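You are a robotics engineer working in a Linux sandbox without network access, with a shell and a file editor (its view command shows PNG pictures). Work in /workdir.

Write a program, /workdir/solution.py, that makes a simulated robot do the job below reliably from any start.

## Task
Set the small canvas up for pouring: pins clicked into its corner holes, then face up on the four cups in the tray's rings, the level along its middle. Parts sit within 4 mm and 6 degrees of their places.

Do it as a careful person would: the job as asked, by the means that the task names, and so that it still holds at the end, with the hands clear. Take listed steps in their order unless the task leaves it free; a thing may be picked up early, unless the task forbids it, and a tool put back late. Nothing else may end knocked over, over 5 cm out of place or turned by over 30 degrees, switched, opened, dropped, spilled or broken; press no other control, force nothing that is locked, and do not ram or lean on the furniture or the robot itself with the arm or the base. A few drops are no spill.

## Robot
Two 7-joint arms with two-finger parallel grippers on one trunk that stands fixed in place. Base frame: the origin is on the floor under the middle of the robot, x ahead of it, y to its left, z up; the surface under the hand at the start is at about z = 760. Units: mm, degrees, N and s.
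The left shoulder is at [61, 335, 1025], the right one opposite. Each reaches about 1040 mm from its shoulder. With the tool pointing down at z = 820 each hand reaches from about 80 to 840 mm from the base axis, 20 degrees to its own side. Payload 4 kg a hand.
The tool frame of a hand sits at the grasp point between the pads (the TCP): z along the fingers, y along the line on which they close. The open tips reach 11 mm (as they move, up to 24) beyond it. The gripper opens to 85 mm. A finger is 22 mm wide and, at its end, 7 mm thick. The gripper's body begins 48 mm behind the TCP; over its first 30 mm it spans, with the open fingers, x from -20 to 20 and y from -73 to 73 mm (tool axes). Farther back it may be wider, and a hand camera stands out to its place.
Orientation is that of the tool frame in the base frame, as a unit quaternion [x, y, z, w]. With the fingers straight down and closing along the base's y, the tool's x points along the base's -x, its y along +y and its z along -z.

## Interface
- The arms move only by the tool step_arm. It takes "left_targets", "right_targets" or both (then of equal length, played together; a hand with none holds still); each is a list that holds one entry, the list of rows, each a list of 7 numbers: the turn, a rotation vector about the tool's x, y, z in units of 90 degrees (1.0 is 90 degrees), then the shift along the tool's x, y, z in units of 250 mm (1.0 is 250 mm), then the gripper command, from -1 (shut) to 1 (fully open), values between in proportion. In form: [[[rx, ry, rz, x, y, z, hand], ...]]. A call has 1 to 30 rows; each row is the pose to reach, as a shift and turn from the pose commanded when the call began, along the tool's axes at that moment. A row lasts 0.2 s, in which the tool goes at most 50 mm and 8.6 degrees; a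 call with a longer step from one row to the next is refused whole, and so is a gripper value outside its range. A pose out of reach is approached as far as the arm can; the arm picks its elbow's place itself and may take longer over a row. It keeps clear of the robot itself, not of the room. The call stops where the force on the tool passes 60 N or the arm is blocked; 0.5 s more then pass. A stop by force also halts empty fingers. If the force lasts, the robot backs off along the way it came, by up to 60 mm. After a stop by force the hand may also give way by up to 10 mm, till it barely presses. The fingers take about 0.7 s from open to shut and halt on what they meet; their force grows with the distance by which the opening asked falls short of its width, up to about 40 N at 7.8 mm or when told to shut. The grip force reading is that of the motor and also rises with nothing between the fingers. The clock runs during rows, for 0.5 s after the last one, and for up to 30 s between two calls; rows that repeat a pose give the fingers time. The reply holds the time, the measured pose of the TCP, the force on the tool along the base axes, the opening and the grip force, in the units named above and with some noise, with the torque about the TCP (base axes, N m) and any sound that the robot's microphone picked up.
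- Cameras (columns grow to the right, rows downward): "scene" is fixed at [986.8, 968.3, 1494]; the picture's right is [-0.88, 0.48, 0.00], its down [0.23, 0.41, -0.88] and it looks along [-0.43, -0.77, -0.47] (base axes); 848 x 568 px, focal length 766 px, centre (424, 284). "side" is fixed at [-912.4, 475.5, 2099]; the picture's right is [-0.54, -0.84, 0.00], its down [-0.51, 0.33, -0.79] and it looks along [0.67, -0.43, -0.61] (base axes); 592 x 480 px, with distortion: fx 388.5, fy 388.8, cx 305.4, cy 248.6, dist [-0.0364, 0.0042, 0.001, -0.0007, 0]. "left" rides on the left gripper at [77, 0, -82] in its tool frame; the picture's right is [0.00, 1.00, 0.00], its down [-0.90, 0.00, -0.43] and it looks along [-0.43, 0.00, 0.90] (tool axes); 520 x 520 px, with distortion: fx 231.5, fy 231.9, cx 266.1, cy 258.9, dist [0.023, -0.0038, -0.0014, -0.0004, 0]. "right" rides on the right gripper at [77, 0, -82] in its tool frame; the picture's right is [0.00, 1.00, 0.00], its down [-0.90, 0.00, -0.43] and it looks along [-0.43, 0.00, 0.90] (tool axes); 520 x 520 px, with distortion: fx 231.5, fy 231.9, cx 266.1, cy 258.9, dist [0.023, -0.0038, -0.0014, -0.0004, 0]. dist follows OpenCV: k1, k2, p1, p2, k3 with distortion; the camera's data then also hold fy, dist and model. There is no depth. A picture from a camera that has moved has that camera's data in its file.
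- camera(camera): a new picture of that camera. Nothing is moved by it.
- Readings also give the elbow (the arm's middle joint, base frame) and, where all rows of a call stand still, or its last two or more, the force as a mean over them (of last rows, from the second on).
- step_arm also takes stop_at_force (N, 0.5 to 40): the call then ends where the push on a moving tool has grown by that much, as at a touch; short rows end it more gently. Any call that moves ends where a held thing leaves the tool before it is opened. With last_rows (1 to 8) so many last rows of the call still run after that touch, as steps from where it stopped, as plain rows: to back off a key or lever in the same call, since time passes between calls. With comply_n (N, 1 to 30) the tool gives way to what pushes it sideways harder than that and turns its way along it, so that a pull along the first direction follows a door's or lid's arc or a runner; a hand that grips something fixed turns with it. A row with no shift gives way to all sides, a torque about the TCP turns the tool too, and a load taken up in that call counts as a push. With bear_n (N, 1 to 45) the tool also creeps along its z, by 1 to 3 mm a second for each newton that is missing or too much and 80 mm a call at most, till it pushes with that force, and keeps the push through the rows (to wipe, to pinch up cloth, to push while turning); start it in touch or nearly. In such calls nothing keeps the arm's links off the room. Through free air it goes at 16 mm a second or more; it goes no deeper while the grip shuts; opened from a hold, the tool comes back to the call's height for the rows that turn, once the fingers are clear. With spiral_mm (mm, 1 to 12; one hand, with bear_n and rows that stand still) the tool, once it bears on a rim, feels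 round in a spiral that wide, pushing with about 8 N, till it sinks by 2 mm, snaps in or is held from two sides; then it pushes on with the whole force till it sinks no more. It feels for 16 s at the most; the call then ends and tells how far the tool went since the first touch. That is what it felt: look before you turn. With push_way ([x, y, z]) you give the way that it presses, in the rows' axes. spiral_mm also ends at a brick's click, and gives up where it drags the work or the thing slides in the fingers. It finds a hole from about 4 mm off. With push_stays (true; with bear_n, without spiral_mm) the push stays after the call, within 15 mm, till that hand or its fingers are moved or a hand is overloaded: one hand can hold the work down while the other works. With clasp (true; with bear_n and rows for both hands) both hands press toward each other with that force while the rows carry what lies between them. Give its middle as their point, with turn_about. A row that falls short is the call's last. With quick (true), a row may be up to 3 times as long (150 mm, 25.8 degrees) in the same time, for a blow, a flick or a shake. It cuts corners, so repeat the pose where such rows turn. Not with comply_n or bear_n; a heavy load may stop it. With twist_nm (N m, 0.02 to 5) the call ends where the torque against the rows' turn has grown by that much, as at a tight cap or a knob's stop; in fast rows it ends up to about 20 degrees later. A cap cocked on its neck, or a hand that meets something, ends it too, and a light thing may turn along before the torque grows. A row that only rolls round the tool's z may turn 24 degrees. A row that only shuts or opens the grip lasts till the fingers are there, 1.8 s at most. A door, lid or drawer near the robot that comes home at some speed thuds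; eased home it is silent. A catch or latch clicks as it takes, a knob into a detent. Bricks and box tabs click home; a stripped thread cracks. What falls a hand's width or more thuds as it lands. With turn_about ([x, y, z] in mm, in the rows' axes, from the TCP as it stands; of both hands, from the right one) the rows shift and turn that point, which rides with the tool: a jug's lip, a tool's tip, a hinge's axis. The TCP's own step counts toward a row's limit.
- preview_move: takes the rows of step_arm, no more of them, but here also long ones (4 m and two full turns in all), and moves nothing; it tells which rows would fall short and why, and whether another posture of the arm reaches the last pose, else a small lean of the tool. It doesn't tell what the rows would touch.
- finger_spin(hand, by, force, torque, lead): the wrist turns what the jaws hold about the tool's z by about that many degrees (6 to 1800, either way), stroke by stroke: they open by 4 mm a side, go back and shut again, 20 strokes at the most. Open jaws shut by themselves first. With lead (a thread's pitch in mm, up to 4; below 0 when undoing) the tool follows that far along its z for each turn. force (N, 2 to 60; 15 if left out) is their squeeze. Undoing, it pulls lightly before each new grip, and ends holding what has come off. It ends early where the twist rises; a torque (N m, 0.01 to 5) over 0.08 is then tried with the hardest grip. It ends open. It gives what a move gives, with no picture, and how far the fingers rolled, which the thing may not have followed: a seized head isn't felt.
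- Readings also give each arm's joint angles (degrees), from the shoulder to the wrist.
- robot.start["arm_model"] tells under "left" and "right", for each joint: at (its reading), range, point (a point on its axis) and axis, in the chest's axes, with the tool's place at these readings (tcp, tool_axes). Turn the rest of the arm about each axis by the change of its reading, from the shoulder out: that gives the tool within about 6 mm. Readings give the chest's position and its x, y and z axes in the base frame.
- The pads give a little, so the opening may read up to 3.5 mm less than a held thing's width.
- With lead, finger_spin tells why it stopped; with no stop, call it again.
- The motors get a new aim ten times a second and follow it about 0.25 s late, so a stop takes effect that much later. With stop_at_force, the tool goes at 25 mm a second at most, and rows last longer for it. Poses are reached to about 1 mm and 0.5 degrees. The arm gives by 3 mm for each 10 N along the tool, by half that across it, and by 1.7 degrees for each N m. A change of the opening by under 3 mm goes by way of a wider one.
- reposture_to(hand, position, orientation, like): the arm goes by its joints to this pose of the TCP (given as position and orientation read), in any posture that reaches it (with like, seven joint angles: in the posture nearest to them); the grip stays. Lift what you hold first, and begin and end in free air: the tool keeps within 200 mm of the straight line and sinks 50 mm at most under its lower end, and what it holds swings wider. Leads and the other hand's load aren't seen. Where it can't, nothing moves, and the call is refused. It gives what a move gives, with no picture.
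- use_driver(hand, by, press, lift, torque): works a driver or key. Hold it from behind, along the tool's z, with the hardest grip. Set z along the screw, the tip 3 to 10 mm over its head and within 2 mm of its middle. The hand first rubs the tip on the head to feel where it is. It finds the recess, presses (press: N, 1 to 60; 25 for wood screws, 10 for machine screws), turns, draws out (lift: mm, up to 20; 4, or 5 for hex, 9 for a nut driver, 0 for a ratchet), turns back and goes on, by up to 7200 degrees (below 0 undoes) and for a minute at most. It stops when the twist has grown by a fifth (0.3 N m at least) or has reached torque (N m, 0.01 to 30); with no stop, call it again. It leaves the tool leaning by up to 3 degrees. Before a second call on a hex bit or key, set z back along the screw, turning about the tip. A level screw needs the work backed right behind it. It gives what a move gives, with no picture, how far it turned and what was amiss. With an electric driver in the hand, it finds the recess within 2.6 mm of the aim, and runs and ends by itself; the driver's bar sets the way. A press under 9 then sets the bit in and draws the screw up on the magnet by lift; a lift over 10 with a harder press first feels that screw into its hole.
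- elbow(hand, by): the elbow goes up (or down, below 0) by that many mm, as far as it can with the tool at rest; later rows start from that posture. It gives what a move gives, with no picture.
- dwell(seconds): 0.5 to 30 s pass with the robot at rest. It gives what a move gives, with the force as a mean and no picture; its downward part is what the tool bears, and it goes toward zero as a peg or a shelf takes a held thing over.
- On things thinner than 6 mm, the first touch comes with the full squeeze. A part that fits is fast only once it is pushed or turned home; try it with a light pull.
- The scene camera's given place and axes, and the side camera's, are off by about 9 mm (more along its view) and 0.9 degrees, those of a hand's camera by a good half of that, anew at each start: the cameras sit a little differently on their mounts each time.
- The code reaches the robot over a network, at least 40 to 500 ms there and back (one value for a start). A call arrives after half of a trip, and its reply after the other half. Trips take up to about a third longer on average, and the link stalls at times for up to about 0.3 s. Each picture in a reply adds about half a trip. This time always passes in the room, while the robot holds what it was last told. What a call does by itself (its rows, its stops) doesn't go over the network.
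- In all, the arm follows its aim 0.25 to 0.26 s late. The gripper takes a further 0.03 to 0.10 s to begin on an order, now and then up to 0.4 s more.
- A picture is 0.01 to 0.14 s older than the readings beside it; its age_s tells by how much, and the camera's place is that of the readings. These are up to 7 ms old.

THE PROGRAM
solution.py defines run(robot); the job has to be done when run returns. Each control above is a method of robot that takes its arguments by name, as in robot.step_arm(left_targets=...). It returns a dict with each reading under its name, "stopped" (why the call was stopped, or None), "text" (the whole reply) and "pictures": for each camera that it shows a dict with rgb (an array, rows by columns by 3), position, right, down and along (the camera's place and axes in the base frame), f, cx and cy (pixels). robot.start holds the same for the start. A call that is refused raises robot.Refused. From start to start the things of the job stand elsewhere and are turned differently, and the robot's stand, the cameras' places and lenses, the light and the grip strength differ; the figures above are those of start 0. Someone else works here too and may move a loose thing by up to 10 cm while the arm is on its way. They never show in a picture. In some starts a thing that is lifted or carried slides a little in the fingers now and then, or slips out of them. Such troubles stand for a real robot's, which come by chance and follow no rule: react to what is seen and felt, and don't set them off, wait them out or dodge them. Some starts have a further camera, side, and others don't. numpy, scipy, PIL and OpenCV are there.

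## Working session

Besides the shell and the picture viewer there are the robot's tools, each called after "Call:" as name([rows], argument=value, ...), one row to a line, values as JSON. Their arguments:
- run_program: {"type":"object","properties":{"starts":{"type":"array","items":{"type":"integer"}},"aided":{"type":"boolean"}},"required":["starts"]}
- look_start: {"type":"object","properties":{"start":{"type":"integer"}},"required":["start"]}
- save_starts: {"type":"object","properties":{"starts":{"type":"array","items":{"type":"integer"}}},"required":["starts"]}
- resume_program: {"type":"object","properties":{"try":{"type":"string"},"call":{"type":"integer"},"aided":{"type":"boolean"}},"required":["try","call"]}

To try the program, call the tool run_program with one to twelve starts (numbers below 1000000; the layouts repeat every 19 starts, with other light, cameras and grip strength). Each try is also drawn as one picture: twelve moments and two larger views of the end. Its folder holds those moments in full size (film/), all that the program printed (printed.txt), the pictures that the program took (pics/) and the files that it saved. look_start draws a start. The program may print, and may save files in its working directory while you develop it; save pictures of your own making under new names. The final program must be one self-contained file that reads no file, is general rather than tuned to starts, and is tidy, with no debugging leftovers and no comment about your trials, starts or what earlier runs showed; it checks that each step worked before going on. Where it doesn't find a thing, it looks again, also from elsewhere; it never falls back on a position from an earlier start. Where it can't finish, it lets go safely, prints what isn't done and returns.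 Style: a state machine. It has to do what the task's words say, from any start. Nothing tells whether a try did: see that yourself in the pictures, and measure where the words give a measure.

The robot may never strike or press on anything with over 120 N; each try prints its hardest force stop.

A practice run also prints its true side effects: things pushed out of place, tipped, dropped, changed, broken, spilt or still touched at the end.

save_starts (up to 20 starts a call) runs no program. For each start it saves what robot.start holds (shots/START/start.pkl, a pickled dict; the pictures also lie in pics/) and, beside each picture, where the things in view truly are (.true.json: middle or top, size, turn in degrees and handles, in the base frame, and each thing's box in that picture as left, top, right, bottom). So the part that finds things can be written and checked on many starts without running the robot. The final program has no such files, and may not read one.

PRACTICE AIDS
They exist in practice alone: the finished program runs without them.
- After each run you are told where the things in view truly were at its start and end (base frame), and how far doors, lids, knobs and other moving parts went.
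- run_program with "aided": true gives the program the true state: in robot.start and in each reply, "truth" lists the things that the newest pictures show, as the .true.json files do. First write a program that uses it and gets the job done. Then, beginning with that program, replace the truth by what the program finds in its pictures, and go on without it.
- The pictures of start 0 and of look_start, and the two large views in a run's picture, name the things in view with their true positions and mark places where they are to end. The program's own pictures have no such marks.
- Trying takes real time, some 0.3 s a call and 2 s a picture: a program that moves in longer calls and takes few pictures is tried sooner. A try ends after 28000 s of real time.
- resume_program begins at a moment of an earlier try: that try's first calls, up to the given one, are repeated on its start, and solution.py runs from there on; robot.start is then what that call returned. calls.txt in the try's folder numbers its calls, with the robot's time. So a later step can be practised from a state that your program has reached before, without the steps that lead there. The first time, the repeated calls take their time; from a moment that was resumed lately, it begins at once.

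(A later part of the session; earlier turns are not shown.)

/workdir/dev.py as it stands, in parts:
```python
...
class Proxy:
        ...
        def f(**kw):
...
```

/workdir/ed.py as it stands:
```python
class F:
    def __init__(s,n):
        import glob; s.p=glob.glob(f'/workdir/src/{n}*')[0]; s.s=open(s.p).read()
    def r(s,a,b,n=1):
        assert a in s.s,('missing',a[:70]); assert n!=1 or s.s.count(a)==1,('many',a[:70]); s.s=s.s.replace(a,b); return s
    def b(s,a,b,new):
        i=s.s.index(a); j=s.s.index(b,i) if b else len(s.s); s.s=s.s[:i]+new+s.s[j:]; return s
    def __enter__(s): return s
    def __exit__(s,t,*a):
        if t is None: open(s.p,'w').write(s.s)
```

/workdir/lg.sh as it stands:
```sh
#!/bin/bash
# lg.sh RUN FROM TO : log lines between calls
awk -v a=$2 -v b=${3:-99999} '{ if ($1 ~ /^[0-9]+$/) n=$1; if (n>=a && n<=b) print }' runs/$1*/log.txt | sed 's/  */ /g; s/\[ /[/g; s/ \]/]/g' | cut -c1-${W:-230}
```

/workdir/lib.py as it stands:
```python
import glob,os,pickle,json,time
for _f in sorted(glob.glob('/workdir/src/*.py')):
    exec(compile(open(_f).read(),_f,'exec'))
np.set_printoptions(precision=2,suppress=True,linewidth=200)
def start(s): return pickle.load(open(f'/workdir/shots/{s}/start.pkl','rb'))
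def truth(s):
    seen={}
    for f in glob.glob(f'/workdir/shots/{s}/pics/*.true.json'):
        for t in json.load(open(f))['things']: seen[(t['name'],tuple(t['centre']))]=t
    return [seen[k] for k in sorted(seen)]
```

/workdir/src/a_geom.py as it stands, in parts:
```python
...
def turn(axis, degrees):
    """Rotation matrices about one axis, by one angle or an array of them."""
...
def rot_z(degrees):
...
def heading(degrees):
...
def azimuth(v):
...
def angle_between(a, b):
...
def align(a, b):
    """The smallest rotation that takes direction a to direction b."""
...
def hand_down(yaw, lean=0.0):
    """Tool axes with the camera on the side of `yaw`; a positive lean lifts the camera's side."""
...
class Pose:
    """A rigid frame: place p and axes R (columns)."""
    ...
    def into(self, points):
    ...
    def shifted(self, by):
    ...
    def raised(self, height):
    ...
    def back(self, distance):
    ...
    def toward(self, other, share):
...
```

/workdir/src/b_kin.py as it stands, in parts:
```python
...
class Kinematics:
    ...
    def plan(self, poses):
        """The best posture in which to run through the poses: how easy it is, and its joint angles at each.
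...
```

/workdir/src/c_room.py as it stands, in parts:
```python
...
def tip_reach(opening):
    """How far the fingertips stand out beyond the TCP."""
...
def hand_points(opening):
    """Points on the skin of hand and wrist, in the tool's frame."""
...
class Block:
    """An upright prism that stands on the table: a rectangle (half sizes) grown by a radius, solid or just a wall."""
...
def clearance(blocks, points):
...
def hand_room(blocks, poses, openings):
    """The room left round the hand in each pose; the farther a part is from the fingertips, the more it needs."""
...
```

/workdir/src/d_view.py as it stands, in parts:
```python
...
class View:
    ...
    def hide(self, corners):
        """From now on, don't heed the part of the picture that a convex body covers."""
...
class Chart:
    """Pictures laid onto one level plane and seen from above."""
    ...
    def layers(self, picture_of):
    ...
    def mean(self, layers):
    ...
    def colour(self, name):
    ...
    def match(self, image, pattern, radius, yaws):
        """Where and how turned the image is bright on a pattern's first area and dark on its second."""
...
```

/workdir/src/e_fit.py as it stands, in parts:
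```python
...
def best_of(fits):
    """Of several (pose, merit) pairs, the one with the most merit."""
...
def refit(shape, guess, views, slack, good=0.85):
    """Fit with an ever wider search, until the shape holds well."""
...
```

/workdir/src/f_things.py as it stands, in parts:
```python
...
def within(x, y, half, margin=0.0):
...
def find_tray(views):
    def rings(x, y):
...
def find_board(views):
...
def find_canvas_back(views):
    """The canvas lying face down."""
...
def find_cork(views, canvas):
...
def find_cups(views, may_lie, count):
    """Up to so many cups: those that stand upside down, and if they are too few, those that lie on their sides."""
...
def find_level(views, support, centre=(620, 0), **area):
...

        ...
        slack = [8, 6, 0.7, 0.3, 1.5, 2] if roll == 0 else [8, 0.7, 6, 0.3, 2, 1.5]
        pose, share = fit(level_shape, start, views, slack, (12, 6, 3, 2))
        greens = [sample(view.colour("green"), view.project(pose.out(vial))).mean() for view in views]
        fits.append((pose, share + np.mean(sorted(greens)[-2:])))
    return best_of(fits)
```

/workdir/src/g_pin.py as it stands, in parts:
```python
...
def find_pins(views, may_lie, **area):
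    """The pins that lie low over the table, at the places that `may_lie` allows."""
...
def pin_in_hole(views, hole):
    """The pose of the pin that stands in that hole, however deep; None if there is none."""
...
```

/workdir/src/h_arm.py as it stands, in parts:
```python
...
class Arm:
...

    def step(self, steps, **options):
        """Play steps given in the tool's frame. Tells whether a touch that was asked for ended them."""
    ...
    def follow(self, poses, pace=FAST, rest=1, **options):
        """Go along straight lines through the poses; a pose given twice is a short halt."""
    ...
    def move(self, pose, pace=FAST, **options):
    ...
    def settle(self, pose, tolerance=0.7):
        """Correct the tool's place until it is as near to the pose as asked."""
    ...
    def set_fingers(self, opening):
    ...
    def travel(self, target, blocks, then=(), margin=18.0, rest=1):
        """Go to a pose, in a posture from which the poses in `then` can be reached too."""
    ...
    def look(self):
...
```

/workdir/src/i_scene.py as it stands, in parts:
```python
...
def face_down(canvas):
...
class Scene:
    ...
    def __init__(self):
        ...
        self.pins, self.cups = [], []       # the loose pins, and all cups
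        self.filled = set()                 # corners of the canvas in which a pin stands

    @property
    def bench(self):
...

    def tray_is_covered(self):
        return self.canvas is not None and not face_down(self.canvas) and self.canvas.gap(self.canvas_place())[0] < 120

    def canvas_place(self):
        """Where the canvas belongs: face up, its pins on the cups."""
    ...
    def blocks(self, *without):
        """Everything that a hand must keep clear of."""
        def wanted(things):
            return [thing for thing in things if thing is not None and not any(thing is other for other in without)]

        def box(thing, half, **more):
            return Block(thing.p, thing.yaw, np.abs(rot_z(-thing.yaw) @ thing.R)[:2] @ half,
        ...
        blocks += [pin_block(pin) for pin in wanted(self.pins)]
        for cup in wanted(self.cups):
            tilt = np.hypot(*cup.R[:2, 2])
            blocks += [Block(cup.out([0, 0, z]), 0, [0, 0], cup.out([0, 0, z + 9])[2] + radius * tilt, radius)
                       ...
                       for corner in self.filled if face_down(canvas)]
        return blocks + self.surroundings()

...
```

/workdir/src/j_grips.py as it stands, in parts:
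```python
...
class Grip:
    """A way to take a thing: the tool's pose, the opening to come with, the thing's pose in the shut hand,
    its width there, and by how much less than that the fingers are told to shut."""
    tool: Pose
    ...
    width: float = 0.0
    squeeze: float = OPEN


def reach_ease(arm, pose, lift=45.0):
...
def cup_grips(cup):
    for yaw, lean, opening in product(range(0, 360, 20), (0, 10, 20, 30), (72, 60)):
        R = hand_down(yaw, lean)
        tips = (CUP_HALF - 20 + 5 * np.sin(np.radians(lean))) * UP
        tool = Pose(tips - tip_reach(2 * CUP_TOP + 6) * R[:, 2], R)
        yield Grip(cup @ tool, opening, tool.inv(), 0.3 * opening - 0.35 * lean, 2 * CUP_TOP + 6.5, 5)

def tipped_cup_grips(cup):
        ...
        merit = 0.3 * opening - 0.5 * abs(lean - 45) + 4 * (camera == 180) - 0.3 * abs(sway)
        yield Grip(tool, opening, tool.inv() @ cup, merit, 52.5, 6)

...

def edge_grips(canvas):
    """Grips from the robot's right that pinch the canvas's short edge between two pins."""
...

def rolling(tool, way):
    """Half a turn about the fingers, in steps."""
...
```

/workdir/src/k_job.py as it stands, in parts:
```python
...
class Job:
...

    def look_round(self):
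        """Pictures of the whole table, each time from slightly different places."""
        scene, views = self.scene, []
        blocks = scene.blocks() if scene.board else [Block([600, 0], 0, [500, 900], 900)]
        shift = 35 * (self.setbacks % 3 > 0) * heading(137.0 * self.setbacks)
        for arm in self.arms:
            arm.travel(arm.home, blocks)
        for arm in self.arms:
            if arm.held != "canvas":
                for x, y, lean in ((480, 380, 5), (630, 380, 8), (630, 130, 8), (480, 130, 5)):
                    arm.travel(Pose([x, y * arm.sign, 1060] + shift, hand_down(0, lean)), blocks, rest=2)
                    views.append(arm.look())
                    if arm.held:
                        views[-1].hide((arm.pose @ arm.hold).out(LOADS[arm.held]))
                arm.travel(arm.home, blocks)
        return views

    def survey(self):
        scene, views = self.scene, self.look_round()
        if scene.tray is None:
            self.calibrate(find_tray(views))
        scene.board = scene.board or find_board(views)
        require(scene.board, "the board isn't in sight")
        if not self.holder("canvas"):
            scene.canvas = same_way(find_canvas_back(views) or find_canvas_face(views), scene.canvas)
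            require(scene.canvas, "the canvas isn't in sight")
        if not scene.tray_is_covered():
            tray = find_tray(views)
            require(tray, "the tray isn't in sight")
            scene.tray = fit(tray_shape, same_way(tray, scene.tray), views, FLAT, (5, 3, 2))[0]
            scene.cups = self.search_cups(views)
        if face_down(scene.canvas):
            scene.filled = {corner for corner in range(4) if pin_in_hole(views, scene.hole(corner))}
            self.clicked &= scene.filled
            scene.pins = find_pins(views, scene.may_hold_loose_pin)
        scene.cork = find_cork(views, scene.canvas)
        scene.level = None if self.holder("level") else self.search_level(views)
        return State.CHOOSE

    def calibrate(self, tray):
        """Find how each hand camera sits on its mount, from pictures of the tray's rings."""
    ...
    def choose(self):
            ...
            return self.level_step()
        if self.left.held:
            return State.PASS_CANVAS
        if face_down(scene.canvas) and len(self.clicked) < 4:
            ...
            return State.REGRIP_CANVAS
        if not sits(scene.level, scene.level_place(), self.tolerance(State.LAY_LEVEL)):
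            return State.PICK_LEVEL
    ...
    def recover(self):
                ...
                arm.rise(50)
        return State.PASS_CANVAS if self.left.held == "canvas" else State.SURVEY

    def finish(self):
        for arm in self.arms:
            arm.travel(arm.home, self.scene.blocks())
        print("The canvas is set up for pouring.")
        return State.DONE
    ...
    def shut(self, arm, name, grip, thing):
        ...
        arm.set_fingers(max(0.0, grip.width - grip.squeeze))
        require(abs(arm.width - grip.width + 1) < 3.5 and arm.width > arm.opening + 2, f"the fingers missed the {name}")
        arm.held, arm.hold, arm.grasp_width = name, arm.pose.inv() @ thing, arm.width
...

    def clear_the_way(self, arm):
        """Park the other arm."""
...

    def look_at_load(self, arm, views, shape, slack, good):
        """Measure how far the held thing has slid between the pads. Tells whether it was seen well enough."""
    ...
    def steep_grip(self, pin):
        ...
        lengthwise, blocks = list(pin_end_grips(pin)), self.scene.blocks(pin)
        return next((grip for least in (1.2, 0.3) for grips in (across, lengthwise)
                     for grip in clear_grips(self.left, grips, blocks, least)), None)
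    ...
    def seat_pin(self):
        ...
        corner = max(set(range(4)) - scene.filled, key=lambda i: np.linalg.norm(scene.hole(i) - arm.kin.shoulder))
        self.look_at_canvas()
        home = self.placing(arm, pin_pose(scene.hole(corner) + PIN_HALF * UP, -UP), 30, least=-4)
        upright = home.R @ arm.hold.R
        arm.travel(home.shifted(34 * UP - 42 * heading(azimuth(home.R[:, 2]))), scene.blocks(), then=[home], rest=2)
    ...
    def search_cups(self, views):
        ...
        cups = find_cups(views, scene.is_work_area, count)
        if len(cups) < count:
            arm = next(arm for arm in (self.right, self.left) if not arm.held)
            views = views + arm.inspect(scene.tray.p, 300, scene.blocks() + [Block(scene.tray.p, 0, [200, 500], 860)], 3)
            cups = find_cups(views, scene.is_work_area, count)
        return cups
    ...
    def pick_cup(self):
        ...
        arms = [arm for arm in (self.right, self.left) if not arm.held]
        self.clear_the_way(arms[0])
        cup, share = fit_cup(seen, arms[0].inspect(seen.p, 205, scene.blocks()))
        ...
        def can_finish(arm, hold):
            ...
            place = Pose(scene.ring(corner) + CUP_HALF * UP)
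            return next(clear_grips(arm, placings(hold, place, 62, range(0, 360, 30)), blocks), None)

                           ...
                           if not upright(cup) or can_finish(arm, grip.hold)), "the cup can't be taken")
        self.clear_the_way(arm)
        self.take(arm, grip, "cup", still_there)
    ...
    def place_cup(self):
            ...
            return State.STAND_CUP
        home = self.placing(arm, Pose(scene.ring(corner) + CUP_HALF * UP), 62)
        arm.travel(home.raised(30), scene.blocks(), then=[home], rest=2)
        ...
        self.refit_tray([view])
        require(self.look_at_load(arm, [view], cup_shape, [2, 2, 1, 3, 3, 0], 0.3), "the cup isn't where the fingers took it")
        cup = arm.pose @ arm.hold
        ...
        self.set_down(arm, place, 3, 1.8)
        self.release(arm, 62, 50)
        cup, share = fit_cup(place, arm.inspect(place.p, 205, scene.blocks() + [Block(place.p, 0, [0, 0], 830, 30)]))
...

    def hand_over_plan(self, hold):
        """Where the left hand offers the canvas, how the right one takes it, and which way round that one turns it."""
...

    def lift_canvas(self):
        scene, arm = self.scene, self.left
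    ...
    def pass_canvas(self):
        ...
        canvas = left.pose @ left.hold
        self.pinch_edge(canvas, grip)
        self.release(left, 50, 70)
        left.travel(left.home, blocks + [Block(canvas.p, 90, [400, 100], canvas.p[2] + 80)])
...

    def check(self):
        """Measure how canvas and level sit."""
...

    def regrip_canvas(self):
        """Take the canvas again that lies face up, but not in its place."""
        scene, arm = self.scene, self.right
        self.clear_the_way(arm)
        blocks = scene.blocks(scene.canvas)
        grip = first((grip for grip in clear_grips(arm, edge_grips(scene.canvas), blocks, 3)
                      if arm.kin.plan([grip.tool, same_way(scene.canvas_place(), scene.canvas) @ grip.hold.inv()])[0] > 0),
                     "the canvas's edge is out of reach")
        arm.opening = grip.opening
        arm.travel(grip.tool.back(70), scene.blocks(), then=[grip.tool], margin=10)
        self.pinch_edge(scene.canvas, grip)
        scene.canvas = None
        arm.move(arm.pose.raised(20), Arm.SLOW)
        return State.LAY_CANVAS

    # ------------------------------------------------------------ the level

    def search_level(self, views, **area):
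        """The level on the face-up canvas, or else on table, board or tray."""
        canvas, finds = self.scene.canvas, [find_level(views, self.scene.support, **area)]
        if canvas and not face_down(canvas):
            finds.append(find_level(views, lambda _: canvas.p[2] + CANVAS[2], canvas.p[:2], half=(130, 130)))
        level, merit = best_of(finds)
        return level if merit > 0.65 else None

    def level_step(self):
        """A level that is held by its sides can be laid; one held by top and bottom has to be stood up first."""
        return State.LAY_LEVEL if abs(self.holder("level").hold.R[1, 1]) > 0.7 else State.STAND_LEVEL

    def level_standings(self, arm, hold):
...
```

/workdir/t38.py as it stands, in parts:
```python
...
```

```bash
cd /workdir; grep -H INJECT runs/025*/log.txt | sed 's/runs.025_start//; s/.log.txt//'; python ev.py 025 | grep -v "SURVEY: the canvas isn't\|isn't in sight\|out of reach" | awk '/^[0-9]/{p=1} p' | grep -A3 -E "slipped|left the tool|stopped|shifted|missed" | grep -v "^--\|> f\|> re" | cut -c1-165 | sed 's/^025_start//' | head -70
```

```text
3003:INJECT drop ('canvas', 'left', 86) [565.85 163.3  894.03]
3003:INJECT drop ('level', None, 150) [ 601.14 -383.41  910.25]
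3017:INJECT drop ('canvas', 'left', 174) [662.72 249.34 923.81]
4000:INJECT drop ('canvas', 'right', 30) [591.8  68.  944. ]
4012:INJECT drop ('canvas', 'right', 160) [606.7  145.49 937.75]
4024:INJECT drop ('canvas', 'right', 290) [660.28 -80.31 920.53]
4036:INJECT drop ('canvas', 'right', 420) [ 637.51 -162.4   883.38]
4036:INJECT drop ('level', None, 150) [ 514.48 -310.05  910.96]
3003 203 PLACE_CUP: the cup has slipped out of the right hand
      202 step r 2 t408 [ 459.6 -200.9 845.5] yaw-40 z1 F [-0.5 -0.2 -0.1] w 45.8 14.9 
      203 step r 12 t412 [582.2 -97.2 860.3] yaw-40 z0 F [ 0.3 -0.2 -0.1] w 44.5 10.5 
      new: [('cup', [583, -97, 797], 0)]
3003 334 PASS_CANVAS: the canvas has slipped out of the left hand
      333 step l 18 t626 [543.7 152.2 964.8] yaw-90 z1 F [-0.3 -0.1 0.1] w 0.0 31.4 {'heard': 'thud'}
      334 step l 3 t627 [543.7 152.2 964.9] yaw-90 z1 F [-0.1 -0. 0.2] w 0.0 32.2 
      new: [('canvas', [624, 161, 777], 0), ('pin', [685, 245, 793], 0), ('pin', [565, 247, 793], 0), ('pin', [682, 74, 793], 0), ('pin', [562, 76, 793], 1)]
3003 420 LAY_LEVEL: the level has slipped out of the right hand
      419 step r 18 t799 [ 607.9 -282.6 910.1] yaw58 z1 F [ 0.1 -0. 0.1] w 0.2 30.9 {'heard': 'thud'}
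      420 step r 3 t800 [ 607.8 -282.6 910. ] yaw58 z1 F [0.2 0.1 0. ] w 0.2 31.3 
      new: [('level', [601, -395, 783], 0), ('pin', [679, -14, 839], 180)]
3017 297 PASS_CANVAS: the canvas has slipped out of the left hand
      296 step l 19 t700 [656.1 245.6 929. ] yaw50 z2 F [ 0. 0.2 -0.2] w 0.0 31.1 {'heard': 'thud, thud'}
      297 step l 3 t702 [656.1 245.6 929. ] yaw50 z2 F [-0.1 -0.1 0. ] w 0.0 30.5 
      new: [('canvas', [701, 212, 785], 4), ('pin', [684, 110, 808], 4), ('pin', [598, 194, 802], 4), ('pin', [804, 232, 801], 4), ('pin', [718, 316, 795], 4)]
4000 262 PLACE_CUP: the right arm stopped in row 9 (right hand): the held th
      261 step r 2 t490 [ 684.8 -391.9 847. ] yaw0 z1 F [0.5 0.3 0.1] w 47.9 19.1 
      262 step r 15 t492 [ 660.4 -324.1 906.5] yaw0 z0 F [ 0.6 1.5 -0.8] w 42.9 0.1 9 : the held thing left the tool 
      new: []
4000 327 PLACE_CUP: the right arm stopped in row 15 (right hand): the held t
      326 step r 2 t596 [ 589.5 -490.8 841.1] yaw0 z9 F [ 0.2 0.7 -0.3] w 46.8 16.7 
      327 step r 20 t600 [ 556.9 -221.1 857.1] yaw-0 z2 F [-0.3 2.6 -0.3] w 42.1 0.0 15 : the held thing left the tool 
      new: [('cup', [567, -322, 793], 0)]
4000 404 PASS_CANVAS: the canvas has shifted in the right hand
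      403 step r 21 t743 [591.4 69.4 944.5] yaw1 z90 F [-0.2 0.2 -1.4] w 48.1 29.0 
      404 step r 3 t744 [591.4 69.4 944.5] yaw1 z90 F [-0.3 0. -1.4] w 48.1 28.7 
      new: [('canvas', [395, -393, 927], 92), ('pin', [398, -413, 1032], 87), ('pin', [495, -411, 958], 93), ('pin', [296, -407, 894], 93), ('pin', [391, -405, 822],
4000 408 SURVEY: the canvas has shifted in the right hand
      407 step r 13 t750 [ 493.4 -180.2 1004.9] yaw-18 z54 F [-0.2 0.7 -2.2] w 46.8 29.2 
      408 step r 13 t754 [ 398.4 -410.6 1057.5] yaw-0 z0 F [-0.2 -0.4 -1.4] w 43.9 28.6 
      new: [('canvas', [395, -393, 927], 92), ('pin', [398, -413, 1032], 87), ('pin', [495, -411, 958], 93), ('pin', [296, -407, 894], 93), ('pin', [391, -405, 822],
4000 443 SURVEY: the canvas has slipped out of the right hand
      442 step l 17 t825 [ 397.1 411.2 1060.9] yaw0 z0 F [0.1 0.2 0.3] w 85.4 0.0 
      443 step r 21 t830 [ 400.3 -411.5 1060.6] yaw0 z0 F [-0.4 0.4 -1. ] w 0.0 23.2 {'heard': 'thud, thud, thud, thud'}
      new: [('canvas', [242, -365, 35], 180), ('pin', [279, -268, 19], 179), ('pin', [163, -297, 19], 180), ('pin', [321, -433, 19], 180), ('pin', [205, -463, 19], 1
4012 175 SEAT_PIN: the left arm stopped in row 17 (left hand): the held thin
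      174 step l 3 t350 [519.5 347.5 828. ] yaw144 z46 F [-0.3 0.5 -0.6] w 16.6 32.0 
      175 step l 17 t355 [560.6 331.2 869.4] yaw74 z42 F [-0.6 0.8 -0.1] w 0.2 23.4 17 : the held thing left the tool 
      new: [('pin', [547, 378, 777], 91)]
4012 383 PLACE_CUP: the cup has slipped out of the right hand
      382 step r 15 t691 [ 553.1 -180.2 855.7] yaw1 z5 F [-0.3 0.7 -1. ] w 44.6 7.0 
      383 step r 15 t694 [561.1 -33.8 852.1] yaw0 z0 F [ 0.1 0.3 -0.2] w 44.4 5.3 
      new: [('cup', [561, -34, 797], 0)]
4012 432 LAY_CANVAS: the canvas has slipped out of the right hand
      431 step r 19 t793 [613.9 -38.7 913.3] yaw1 z89 F [ 0.1 -0.4 -0.2] w 0.0 25.6 {'heard': 'thud'}
      432 step r 3 t794 [613.8 -38.7 913.3] yaw1 z89 F [-0.1 0. -0.1] w 0.0 25.9 
      new: [('canvas', [590, 245, 818], 171), ('pin', [651, 326, 788], 171), ('pin', [529, 159, 815], 171), ('pin', [649, 157, 815], 171), ('pin', [532, 328, 788], 1
4024 91 PICK_PIN: the fingers missed the pin
      90 step l 3 t214 [ 523. -112.8 794.6] yaw86 z46 F [ 0.2 0.2 -0.1] w 32.3 0.0 
      91 step l 3 t216 [ 523. -112.8 794.6] yaw86 z46 F [0. 0.1 0.2] w 0.2 23.5 
      new: [('pin', [507, -196, 777], 91)]
4024 181 PICK_PIN: the fingers missed the pin
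      180 step l 3 t385 [451.2 -69.9 791.8] yaw-82 z23 F [-0.4 0.1 -0.2] w 32.4 0.0 
      181 step l 3 t387 [452.5 -71.1 793. ] yaw-82 z23 F [-0.2 0. 2.3] w 12.5 32.7 
      new: [('pin', [457, -67, 769], 91)]
4024 216 PICK_PIN: the fingers missed the pin
      215 step l 3 t457 [451. -67. 791.6] yaw-81 z23 F [-0.3 0.5 0.6] w 32.0 0.0 
      216 step l 3 t458 [451.4 -67.7 793.4] yaw-81 z23 F [ 0. -0.4 1.6] w 11.9 33.0 
      new: [('pin', [457, -61, 769], 91)]
4024 408 LAY_CANVAS: the canvas has slipped out of the right hand
      407 step r 18 t826 [ 661.8 -140.4 911.6] yaw4 z92 F [ 0.2 -0.1 -0. ] w 0.1 25.0 {'heard': 'thud'}
      408 step r 3 t827 [ 661.8 -140.4 911.6] yaw4 z92 F [ 0.1 -0. -0.3] w 0.1 24.3 
      new: [('canvas', [634, -9, 815], 176), ('pin', [578, -95, 793], 175), ('pin', [698, -90, 792], 176), ('pin', [570, 75, 805], 176), ('pin', [690, 81, 804], 176)
4036 331 PLACE_CUP: the right arm stopped in row 11 (right hand): the held t
      330 step r 2 t661 [ 686. -346.2 846.4] yaw0 z0 F [-0.7 0.3 -0.1] w 48.1 21.2 
      331 step r 20 t664 [ 634.4 -213.4 859.1] yaw0 z1 F [-1. 2.4 0.1] w 42.8 0.0 11 : the held thing left the tool 
      new: [('cup', [669, -302, 793], 0)]
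4036 404 LAY_CANVAS: the right arm stopped in row 1 (right hand): the held t
      403 step r 23 t818 [ 636.8 -162.7 883.9] yaw1 z91 F [ 0. -0.1 -0.4] w 0.0 29.5 {'heard': 'thud'}
```

```bash
cd /workdir && grep -H -E " w 4[3-9]\.[0-9] (2[7-9]|3[0-9]|4[0-9])\." runs/0{0,1}*/log.txt | sed 's/  */ /g' | awk -F: '{c[$1]++; l[$1]=$2} END{for(k in c) print k,c[k],substr(l[k],1,90)}' | sort | head; echo; for r in runs/02[245]*; do echo -n "${r:5}: "; awk '/^== /{s=$3} s=="PLACE_CUP"&&/step r/{for(i=1;i<NF;i++) if($i=="w"&&$(i+1)<50&&$(i+1)>40&&!d){printf "%s/%s ",$(i+1),$(i+2); d=1}} /^== /{d=0}' $r/log.txt; echo; done; W=200 ./lg.sh 025_start4024 168 181 | grep -v camera | cut -c1-140
```

```text
022_start10: 46.7/14.3 42.9/0.0 48.1/16.0 47.6/16.3 47.1/16.1 
022_start3: 46.1/12.8 47.3/15.8 47.8/18.6 47.5/18.4 
022_start5: 47.2/19.0 47.3/17.9 47.3/18.5 47.7/18.9 
022_start7: 46.3/11.0 46.7/11.7 47.6/14.4 47.6/17.2 
022_start8: 46.8/17.0 47.3/20.4 46.9/16.7 48.5/24.0 
022_start9: 46.1/15.4 47.2/17.4 46.2/15.6 47.6/21.6 47.5/21.7 
024_start1001: 46.6/17.1 47.0/17.0 47.4/19.1 48.1/18.2 48.1/22.3 46.2/16.9 46.5/16.5 
024_start1005: 46.4/17.4 47.3/22.1 46.6/18.0 46.3/18.0 47.6/21.4 47.1/21.9 46.5/18.7 
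024_start13: 46.3/14.7 47.9/21.8 47.6/21.8 46.3/14.7 
024_start2004: 
024_start5002: 43.1/0.1 47.4/11.2 42.9/0.1 47.0/11.2 47.2/12.3 46.9/11.4 47.8/14.5 
024_start5008: 42.7/0.0 47.7/16.9 42.7/0.0 46.0/11.0 42.8/0.1 46.1/11.1 47.5/16.7 47.5/16.7 
025_start3003: 44.5/10.5 47.2/18.9 47.9/22.0 46.2/14.3 46.4/15.7 
025_start3017: 47.7/17.0 47.3/14.9 47.1/14.0 47.4/15.8 
025_start4000: 46.2/14.2 47.9/16.6 42.9/0.1 47.5/20.0 42.1/0.0 46.7/16.5 
025_start4012: 46.0/10.0 46.3/11.0 48.0/15.5 44.6/7.0 
025_start4024: 47.9/19.8 46.8/15.5 47.0/15.9 47.6/19.1 
025_start4036: 46.9/14.3 48.0/21.1 46.5/14.3 42.8/0.0 48.4/21.7 
168 step l 3 t362 [646.7 126.8 814.1] yaw62 z56 F [0.1 -0.1 -0.1] w 30.0 0.1 [62 72 44 66 15 61 -110] 
169 step l 3 t363 [647.5 127.4 859.3] yaw62 z56 F [-0.1 0.7 1.1] w 30.0 0.2 [62 68 45 66 16 64 -107] 
== 169 CHOOSE real 397
== 169 PICK_PIN real 397
170 step l 10 t367 [428.2 -126.8 870.1] yaw60 z0 F [-0.2 -0.5 0.6] w 30.0 0.0 [61 47 20 70 -16 66 -100] 
172 step l 9 t369 [456. -87.1 888.3] yaw80 z25 F [0.1 -0.3 -0.] w 30.0 0.1 [40 38 10 90 -39 50 -88] 
174 step l 16 t374 [366.9 -108.8 836.1] yaw20 z25 F [-0. -0.1 -0.2] w 30.0 0.1 [84 45 25 90 11 47 -93] 
 > find_pins [<458.7 -76.7 768.6 y103.1 e0.9 z0.9>]
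176 step l 11 t378 [414.2 -87.4 837.] yaw-36 z17 F [0. 0.3 -0.4] w 31.8 0.0 [61 41 4 91 19 44 -37] 
177 step l 11 t381 [452. -70.4 837.] yaw-82 z23 F [-0.3 0.1 0.2] w 31.8 0.0 [37 36 -13 106 30 17 6] 
 > fit from <458.7 -76.7 768.6 y103.1 e0.9 z0.9> [<459.0 -76.1 768.6 y103.2 e1.4 z1.4> 0.80]
179 step l 5 t384 [451.8 -70.3 806.3] yaw-82 z23 F [0.5 -0.6 0.] w 31.8 0.1 [40 39 -9 107 32 12 4] 
180 step l 3 t385 [451.2 -69.9 791.8] yaw-82 z23 F [-0.4 0.1 -0.2] w 32.4 0.0 [40 41 -8 107 32 11 4] 
181 step l 3 t387 [452.5 -71.1 793.] yaw-82 z23 F [-0.2 0. 2.3] w 12.5 32.7 [40 41 -9 107 32 11 4] 
!! PICK_PIN: the fingers missed the pin
== 181 RECOVER real 424grep: runs/00*/log.txt: No such file or directory
```

```bash
cd /workdir && python - <<'EOF'
from ed import F
with F('f') as f:
    f.b('def find_canvas_back(views):','def find_cork(','''def fit_loose(shape, guess, views):
    """Fit a thing that may lie askew on top of others."""
    rough, _ = fit(shape, guess, views, [12, 12, 15, 12, 12, 6], (14, 9, 5, 3))
    return refit(shape, rough, views, [6, 6, 8, 5, 5, 3])


def canvas_fits(views):
    """Ever less likely ways for the canvas to lie: face down, flat or on top of something; face up, at any height."""
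    def frame(x, y):
        wood = within(x, y, CANVAS, -BORDER - 1) & ~within(x, y, CANVAS, -BAR + 1)
        cloth = within(x, y, CANVAS, 2) & ~within(x, y, CANVAS, -BORDER + 1) | within(x, y, CANVAS, -BAR - 10)
        return wood, cloth

    def face(x, y):
        return within(x, y, CANVAS, -4), within(x, y, CANVAS, 22) & ~within(x, y, CANVAS, 4)

    for lift in (0, 12, 40):
        chart = Chart(views, BOARD_Z + 2 * CANVAS[2] + lift)
        score, top = chart.match(chart.colour("wood"), frame, 132, range(0, 180, 4))
        guess = top.raised(-CANVAS[2])
        if score > 0.25 and lift == 0:
            yield fit(canvas_back_shape, guess, views, [8, 8, 0.3, 0.3, 0.3, 4])
        elif score > 0.25:
            yield fit_loose(canvas_back_shape, guess, views)
    for support in (SEAT_Z, BOARD_Z + 8, BOARD_Z + 30):
        chart = Chart(views, support + 2 * PIN_HALF + 2 * CANVAS[2], half=(260, 500))
        score, top = chart.match(chart.mean(chart.layers(lambda view: view.tone("white"))), face, 160, range(0, 180, 4))
        if score > 30:
            yield fit_loose(canvas_face_shape, Pose(top.p - CANVAS[2] * UP, hand_down(top.yaw)), views)


def find_canvas(views):
    fits = []
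    for pose, share in canvas_fits(views):
        if share > 0.62:
            return pose
        fits.append((pose, share))
    pose, share = best_of(fits)
    return pose if share > 0.45 else None


''')
EOF
cat > t42.py <<'EOF'
from uv import *
from t38 import surveys
import sys
for run in sorted(glob.glob('runs/02[135]*'))[int(sys.argv[1])::2]:
    V,tray=uviews(run[5:]); SS=surveys(V)
    for S in [SS[0]]+SS[1:][-1:]:
        vs=[v for n,v in S][-8:]; out=[]; t=time.time()
        for p,s in canvas_fits(vs):
            out.append('%.2f(%d %d %d t%d)'%(s,*p.p,angle_between(p.R[:,2],UP)))
            if s>0.62 and not run.startswith('runs/025'): break
            if s>0.62 and S is SS[0]: break
        print(run[5:],S[0][0],*out,flush=True)
EOF
(python t42.py 0 > /tmp/a0 & python t42.py 1 > /tmp/a1; wait; sort /tmp/a0 /tmp/a1 | cut -c5-)
```

```text
Shell command timed out.
Tool interaction exceeded 880.0 seconds.
```

```bash

```

```text
(no output)
```

```bash
cd /workdir; pkill -f t42.py; free -m | head -2; sort /tmp/a0 /tmp/a1 | cut -c5-; df -h /workdir | tail -1
```

```text
               total        used        free      shared  buff/cache   available
Mem:            3987         305        3756          13          98        3681
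start1 431 0.19(439 163 777 t0) 0.32(437 163 775 t12) 0.37(325 -619 796 t42) 0.88(619 -99 854 t179)
start1 9 0.87(644 172 776 t0)
start3 176 0.15(443 305 776 t0) 0.24(441 310 772 t11) 0.38(321 -602 789 t37) 0.20(722 417 871 t172) 0.07(781 411 812 t168) 0.08(749 425 853 t158)
start3 8 0.98(670 326 776 t0)
start5 11 1.00(703 357 776 t0)
start5 401 0.83(703 356 776 t0)
start6 9 0.87(681 238 776 t0)
start11 8 0.92(654 186 776 t0)
start13 249 0.71(719 191 776 t0)
start13 8 0.83(718 192 776 t0)
start14 469 0.73(714 250 776 t0)
start14 9 0.91(717 250 776 t0)
start15 10 1.00(718 221 776 t0)
start16 8 0.84(645 273 776 t0)
start19 8 0.82(695 172 776 t0)
start3003 10 0.80(643 173 776 t0)
start3003 474 0.18(446 164 777 t0) 0.23(439 154 787 t23) 0.24(439 154 787 t23) 0.83(620 -99 854 t179) 0.42(819 -389 813 t166) 0.83(620 -99 854 t179)
start3017 348 0.35(701 211 777 t0) 0.69(701 211 784 t4) 0.05(315 -562 824 t4) 0.20(755 420 867 t167) 0.18(776 412 832 t164) 0.17(756 418 848 t167)
start3017 9 0.79(719 222 776 t0)
start4000 16 0.89(673 240 776 t0)
start4000 496 0.16(431 179 776 t0) 0.29(426 182 772 t6) 0.20(303 -544 807 t23) 0.01(774 -403 855 t179) 0.35(816 -401 790 t151) 0.05(784 -398 826 t160)
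start4012 556 0.08(432 319 777 t0) 0.18(454 298 796 t19) 0.21(448 290 815 t3) 0.46(593 217 855 t173) 0.82(589 245 816 t170) 0.82(589 245 816 t170)
start4012 8 0.97(669 325 776 t0)
start4024 8 0.83(720 222 776 t0)
/dev/vda        252G  3.7G   78G   5% /
```

```bash
cd /workdir && python - <<'EOF'
from ed import F
with F('f') as f:
    f.r("    return pose if share > 0.45 else None\n\n\ndef find_cork","    return pose if share > 0.52 else None\n\n\ndef find_cork")
    f.r('''        pose, share = fit(level_shape, start, views, slack, (12, 6, 3, 2))
''','''        pose, share = fit(level_shape, start, views, slack, (12, 6, 3, 2))
        if share < 0.5:
            askew, askew_share = fit_loose(level_shape, start, views)
            pose, share = best_of([(pose, share), (askew, askew_share - 0.15)])
''')
with F('i') as f:
    f.r('''        self.filled = set()                 # corners of the canvas in which a pin stands
''','''        self.filled = set()                 # corners of the canvas in which a pin stands
        self.hovering = []                  # the room taken by a hand that waits with the canvas
''')
    f.b('    def tray_is_covered','    def canvas_place','''    def hidden_rings(self):
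        """The rings over which the canvas lies."""
        return [corner for corner in range(4) if self.canvas is not None
                and within(*np.abs(self.canvas.into(self.ring(corner))[:2]), CANVAS, CUP_TOP)]

    def canvas_rests_on_cups(self):
        return self.cups_stand() and sits(self.canvas, self.canvas_place(), 15, 8)

''')
    f.r('''        for cup in wanted(self.cups):
''','''        unseen = [Pose(self.ring(corner) + CUP_HALF * UP) for corner in self.hidden_rings() if not self.cup_in(corner)]
        for cup in wanted(self.cups) + unseen:
''')
    f.r("return blocks + self.surroundings()","return blocks + self.hovering + self.surroundings()")
with F('j') as f:
    f.r('''    its width there, and by how much less than that the fingers are told to shut."""''','''    its width there, by how much less than that the fingers are told to shut, and how far off that width may be."""''')
    f.r("    squeeze: float = OPEN\n","    squeeze: float = OPEN\n    play: float = 3.5\n")
    f.r("tips = (CUP_HALF - 20 + 5 * np.sin(np.radians(lean))) * UP","tips = (CUP_HALF - 24 + 5 * np.sin(np.radians(lean))) * UP")
    f.r("0.3 * opening - 0.35 * lean, 2 * CUP_TOP + 6.5, 5)","0.3 * opening - 0.35 * lean, 2 * CUP_TOP + 7, 12, 4.5)")
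    f.r("merit, 52.5, 6)","merit, 52, 12, 4.5)")
    f.r("(0, 10, 20, 30), (72, 60))","(0, 10, 20, 30), (72, 62))")
    f.b('def edge_grips(canvas):','def rolling','''def edge_grip(canvas, side, swing, up, aside=0.0, dip=0.0):
    """A grip that pinches an edge of the canvas between two pins. Where the canvas lies low, the fingers dip:
    the lower one reaches under the edge, and the hand has to come level before the grip is as planned."""
    out, top = heading(side), np.sign(canvas.R[2, 2]) * UP
    edge = CANVAS[int(side % 180 == 90)] * out + aside * np.cross(UP, out)
    way = -heading(side + swing)
    level = np.array([np.cross(up * top, way), up * top, way]).T
    tool = Pose(edge - 26 * out - tip_reach(2 * CANVAS[2]) * way, level)
    opening, R = 44 + max(0.0, dip - 27), turn(np.cross(top, way), dip) @ level
    dipped = Pose(edge - CANVAS[2] * top + (opening / 2 - 5) * up * R[:, 1] + R[:, 2], R)
    return Grip(canvas @ (dipped if dip else tool), opening, tool.inv(), -0.5 * abs(swing) - 0.2 * abs(aside) - 0.6 * dip,
                2 * CANVAS[2])


def edge_grips(canvas):
    """All ways to pinch the canvas by an edge."""
    slants = [(swing, 0) for swing in (0, 15, -15)] + [(0, dip) for dip in (18, 27, 36)]
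    return [edge_grip(canvas, side, swing, up, aside, dip) for side, (swing, dip), up, aside
            in product((0, 90, 180, 270), slants, (1, -1), (0, 15, -15, 30, -30))]


''')
with F('k') as f:
    f.b('    def look_round(self):','    def calibrate','''    def look_round(self):
        """Pictures of the whole table, each time from slightly different places."""
        scene, views = self.scene, []
        shift = 35 * (self.setbacks % 3 > 0) * heading(137.0 * self.setbacks)
        for arm in self.arms:
            self.park(arm)
        for arm in self.arms:
            if arm.held != "canvas":
                for x, y, lean in ((480, 380, 5), (630, 380, 8), (630, 130, 8), (480, 130, 5)):
                    arm.travel(Pose([x, y * arm.sign, 1060] + shift, hand_down(0, lean)), scene.blocks(), rest=2)
                    views.append(arm.look())
                    for holder in self.arms:
                        if holder.held:
                            views[-1].hide((holder.pose @ holder.hold).out(LOADS[holder.held]))
                self.park(arm)
        return views

    def survey(self):
        scene, views = self.scene, self.look_round()
        if scene.tray is None:
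            self.calibrate(find_tray(views))
        scene.board = scene.board or find_board(views)
        require(scene.board, "the board isn't in sight")
        if self.holder("canvas"):
            views += self.free_arm().inspect(scene.tray.p, 280, scene.blocks())
        else:
            scene.canvas = same_way(find_canvas(views), scene.canvas)
            require(scene.canvas, "the canvas isn't in sight")
            scene.cork = find_cork(views, scene.canvas)
            scene.level = None if self.holder("level") else self.search_level(views)
        if not scene.hidden_rings():
            tray = find_tray(views)
            require(tray, "the tray isn't in sight")
            scene.tray = fit(tray_shape, same_way(tray, scene.tray), views, FLAT, (5, 3, 2))[0]
        if not scene.canvas_rests_on_cups():
            scene.cups = self.search_cups(views)
        if face_down(scene.canvas):
            scene.filled = {corner for corner in range(4) if pin_in_hole(views, scene.hole(corner))}
            self.clicked &= scene.filled
            scene.pins = find_pins(views, scene.may_hold_loose_pin)
        return State.CHOOSE

''')
    f.b('''        if self.left.held:
            return State.PASS_CANVAS''','''        if not sits(scene.level, scene.level_place(), self.tolerance''','''        if self.holds_bar():
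            return State.PASS_CANVAS
        if face_down(scene.canvas) and len(self.clicked) < 4:
            return State.PRESS_PIN if scene.filled - self.clicked else State.PICK_PIN
        if not scene.cups_stand() and not scene.hidden_rings():
            return State.PICK_CUP
        if self.holder("canvas"):
            return State.LAY_CANVAS
        if face_down(scene.canvas):
            return State.LIFT_CANVAS
        if not scene.cups_stand() or not sits(scene.canvas, scene.canvas_place(), self.tolerance(State.REGRIP_CANVAS)):
            return State.REGRIP_CANVAS
''')
    f.r('''        return State.PASS_CANVAS if self.left.held == "canvas" else State.SURVEY''','''        return State.PASS_CANVAS if self.holds_bar() else State.SURVEY''')
    f.r('''            arm.travel(arm.home, self.scene.blocks())
        print("The canvas''','''            self.park(arm)
        print("The canvas''')
    f.r('''        require(abs(arm.width - grip.width + 1) < 3.5 and arm.width > arm.opening + 2, f"the fingers missed the {name}")''',
        '''        require(abs(arm.width - grip.width + 1) < grip.play and arm.width > arm.opening + 2, f"the fingers missed the {name}")''')
    f.b('    def clear_the_way','    def look_at_load','''    def holds_bar(self):
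        """Whether the left hand holds the canvas from above."""
        return self.left.held == "canvas" and abs(self.left.hold.R[2, 2]) > 0.7

    def free_arm(self):
        return next(arm for arm in (self.right, self.left) if not arm.held)

    def other(self, arm):
        return self.right if arm is self.left else self.left

    def park(self, arm):
        """Take a hand out of the way; what it holds stays over the table, and the canvas level."""
        scene = self.scene
        if arm.held == "canvas":
            scene.hovering, laying = [], self.laying(arm, arm.hold)
            require(laying, "the tray is out of reach")
            waits = (laying.shifted([0, arm.sign * aside, height]) for aside in (290, 240, 190) for height in (30, 60))
            wait = first((wait for wait in waits if arm.kin.plan([wait, laying])[0] > 0
                          and clearance(scene.blocks(), wait.out(arm.skin())) > 15), "the canvas has no place to wait")
            if arm.pose.gap(wait)[0] > 10:
                arm.travel(wait, scene.blocks(), then=[laying], margin=12)
            scene.hovering = [arm.room_taken()]
        elif arm.pose.gap(arm.home)[0] > 30:
            arm.travel(arm.home.shifted([130 * bool(arm.held), 0, 0]), scene.blocks())

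''')
    f.r("self.clear_the_way(arms[0])","self.park(self.other(arms[0]))",0)
    f.r("self.clear_the_way(arm)","self.park(self.other(arm))",0)
    f.r('''        return next((grip for least in (1.2, 0.3)''','''        return next((replace(grip, play=6.5) for least in (1.2, 0.3)''')
    f.r('''        if len(cups) < count:
            arm = next(arm for arm in (self.right, self.left) if not arm.held)
            views = views + arm.inspect(scene.tray.p, 300, scene.blocks() + [Block(scene.tray.p, 0, [200, 500], 860)], 3)
            cups = find_cups(views, scene.is_work_area, count)''','''        if len(cups) + len(scene.hidden_rings()) < count:
            blocks = scene.blocks() + [Block(scene.tray.p, 0, [200, 500], 860)]
            cups = find_cups(views + self.free_arm().inspect(scene.tray.p, 300, blocks, 3), scene.is_work_area, count)''')
    f.r("cup_shape, [2, 2, 1, 3, 3, 0], 0.3)","cup_shape, [2, 2, 3, 3, 3, 0], 0.3)")
    f.r("placings(hold, place, 62, range","placings(hold, place, 64, range")
    f.r("CUP_HALF * UP), 62)","CUP_HALF * UP), 64)")
    f.r("self.release(arm, 62, 50)","self.release(arm, 64, 50)")
    f.b('    def hand_over_plan(self, hold):','    def lift_canvas','''    def laying(self, arm, hold, before=()):
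        """The tool pose that lays a canvas on the cups that is held by an edge; None if the arm can't come there."""
        blocks = self.scene.blocks(self.scene.canvas)
        for yaw in (0, 180):
            tool = self.scene.canvas_place() @ Pose(R=rot_z(yaw)) @ hold.inv()
            from_own_side = tool.R[:, 2] @ [0.5, -arm.sign, 0] > 0
            room = clearance(blocks, np.array([tool.back(by).out(hand_points(36)) for by in (0, 25, 50)]))
            if from_own_side and room >= 5 and arm.kin.plan([*before, tool, tool.back(50)])[0] > 0:
                return tool
        return None

    def hand_over_plan(self, hold):
        """Where the left hand offers the canvas, how the right one takes it, and which way round that one turns it."""
        scene, left, right = self.scene, self.left, self.right
        blocks = scene.blocks(scene.canvas)
        for (x, y), yaw, height in product(((20, 250), (-30, 220), (60, 220), (0, 150)), (90, -90), (915, 945)):
            station = Pose([*scene.bench.out([x, y, 0])[:2], height], rot_z(yaw))
            offer = station @ hold.inv()
            if not next(clear_grips(left, [Grip(offer, 50, hold)], blocks, 10), None):
                continue
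            for swing, up, way in product((0, 15, -15, 30, -30), (1, -1), (1, -1)):
                grip = edge_grip(station, 90 + yaw, swing, up)
                poses, skin = rolling(grip.tool, way), np.vstack([hand_points(18), grip.hold.out(LOADS["canvas"])])
                if (clearance(blocks, np.array([pose.out(skin) for pose in poses])) > 15 and hands_apart(offer, grip.tool) >= 25
                        and self.laying(right, grip.hold, [grip.tool.back(60), *poses])):
                    return offer, grip, way
        return None

''')
    f.r('''        self.look_at_canvas()
        canvas = scene.canvas
        grip''','''        self.check_cups(arm.inspect(scene.tray.p, 290, scene.blocks()))
        self.look_at_canvas()
        canvas = scene.canvas
        grip''')
    f.b('''        self.pinch_edge(canvas, grip)
        self.release(left''','    def check(self):','''        self.reach_round_edge(right, canvas @ grip.hold.inv())
        self.shut(right, "canvas", grip, canvas)
        self.release(left, 50, 70)
        left.travel(left.home, blocks + [right.room_taken()])
        right.follow(rolling(right.pose, way), Arm.CARRY)
        return State.CHOOSE

    def reach_round_edge(self, arm, tool):
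        arm.move(tool.back(35), Arm.CARRY)
        require(not arm.move(tool, Arm.SLOW, stop_at_force=4), f"the {arm.side} fingers don't get round the canvas")
        arm.settle(tool, 1.2)

    def lay_canvas(self):
        """One hand lays the canvas on the cups while the other one watches."""
        scene, arm = self.scene, self.holder("canvas")
        watcher, scene.hovering = self.other(arm), []
        home = self.laying(arm, arm.hold)
        require(home, "the tray is out of reach")
        place = home @ arm.hold
        self.park(watcher)
        arm.travel(home.raised(26), scene.blocks(), then=[home], margin=10)
        for _ in range(3):
            before, views = arm.hold, watcher.inspect(place.p, 260, scene.blocks() + [arm.room_taken()])
            require(self.look_at_load(arm, views, canvas_face_shape, [4, 4, 2, 2, 2, 3], 0.5),
                    "the canvas isn't where the fingers took it")
            if max(before.gap(arm.hold)) < 1.5:
                break
            arm.move((place @ arm.hold.inv()).raised(14), Arm.SLOW)
        require(self.set_down(arm, place, 1.5, 1.4) < 6, "something is in the way of the canvas")
        scene.canvas = arm.pose @ arm.hold
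        self.release(arm, 36, 90)
        return State.CHECK

    def check_cups(self, views):
        """Make sure that the cups still stand in their rings."""
        scene = self.scene
        if not scene.hidden_rings():
            self.refit_tray(views)
            for cup in scene.cups:
                seen, share = fit(cup_shape, cup, views, [1, 1, 0.3, 1, 1, 0], (3, 2))
                require(share > 0.35 and seen.gap(cup)[0] < 4, "a cup has left its ring")

''')
    f.b('    def regrip_canvas','    # ------------------------------------------------------------ the level','''    def regrip_canvas(self):
        """Take the canvas again that lies face up, but not in its place."""
        scene = self.scene
        self.park(self.right)
        canvas, share = refit(canvas_face_shape, scene.canvas, self.left.inspect(scene.canvas.p, 270, scene.blocks(), 3),
                              [4, 4, 3, 3, 3, 3])
        require(share > 0.5, "the canvas is no longer where it was seen")
        scene.canvas, flat = canvas, Pose(canvas.p, align(canvas.R[:, 2], -UP) @ canvas.R)
        blocks, lift = scene.blocks(canvas), max(20, scene.canvas_place().p[2] + 15 - canvas.p[2])

        def can_finish(arm, grip):
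            lifted = flat.raised(lift) @ grip.hold.inv()
            way = [grip.tool.back(70), grip.tool.back(35), grip.tool, grip.tool.toward(lifted, 0.5), lifted]
            return hand_room(blocks, way, [grip.opening] * 3 + [22] * 2).min() > -2 and self.laying(arm, grip.hold, way)

        options = ((arm, grip) for least in (3, 0) for arm in (self.right, self.left)
                   for grip in clear_grips(arm, edge_grips(canvas), blocks, least) if can_finish(arm, grip))
        arm, grip = first(options, "the canvas's edge is out of reach")
        self.park(self.other(arm))
        arm.opening = grip.opening
        arm.travel(grip.tool.back(70), scene.blocks(), then=[grip.tool], margin=10)
        self.reach_round_edge(arm, grip.tool)
        arm.set_fingers(0)
        arm.move(flat.raised(lift) @ grip.hold.inv(), Arm.SLOW)
        self.shut(arm, "canvas", grip, arm.pose @ grip.hold)
        cups_are_sure, scene.canvas = scene.canvas_rests_on_cups(), None
        return State.LAY_CANVAS if cups_are_sure else State.SURVEY

''')
with F('i') as f:
    f.r('''        """Everything that a hand must keep clear of."""
''','''        """Everything that a hand must keep clear of."""
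        if self.board is None:
            return [Block([600, 0], 0, [500, 900], 900)]

''')
with F('h') as f:
    f.r('''    def step(self, steps''','''    def room_taken(self):
        """A block round the hand, the wrist and what they hold."""
        frame = Pose(self.pose.p, rot_z(azimuth(self.pose.R[:, 2])))
        own = frame.into(self.pose.out(self.skin()))
        low, high = own.min(0) - 15, own.max(0) + 15
        return Block(frame.out((low + high) / 2), frame.yaw, (high - low)[:2] / 2, frame.p[2] + high[2])

    def step(self, steps''')
EOF
grep -n "clear_the_way\|tray_is_covered\|pinch_edge\|find_canvas_" src/*; cat t24.py | head -30
```

```text
from dev import *
class FR:
    def __init__(s,st): s.start=st
def true_scene(s,flip=1):
    sc=Scene(); g=lambda n:things(s,n)
    b=g('blue work board')[0]; sc.board=Pose(b['centre'],rot_z(b['yaw']+180)); sc.tray=tpose(g('drip tray')[0]); sc.cork=tpose(g('cork block')[0]); sc.canvas=tpose(g('small canvas')[0])
    l=g('pocket level')[0]; sc.level=tpose(l)@Pose(R=turn([1,0,0],l['tilt']))
    sc.cups=[tpose(t) for t in g('riser cup')]
    for t in g('giant push pin'):
        a=flip*heading(t['yaw']+90)*np.sin(np.radians(t['tilt']))+UP*-np.cos(np.radians(t['tilt']))
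        sc.pins.append(pin_pose(t['centre']-6*a,a))
    return sc
def arms(s):
    rig=Rig(FR(start(s))); return Arm(rig,'left'),Arm(rig,'right')
if __name__=='__main__':
  for s in range(19):
    L,R=arms(s); t0=time.time(); out=[]
    for flip in(1,-1):
        sc=true_scene(s,flip)
        for p in sc.pins:
            bl=sc.blocks(p)
            if bl[7].across(p.out(grid([-12,0,12],[0],[0]))).min()<8: out.append('--'); continue
            d=next(clear_grips(L,pin_grips(p,(45,35,55)),bl),None)
            if d: out.append('D%d'%d.merit)
            else:
                d=next(clear_grips(L,pin_grips(p,(0,20,-20,-45),(7,4.5,3),(0,13,-13)),bl,.4),None); out.append('v%d'%d.merit if d else 'XX')
        out.append('|')
    print(s,*out,'%.0fs'%(time.time()-t0))
```

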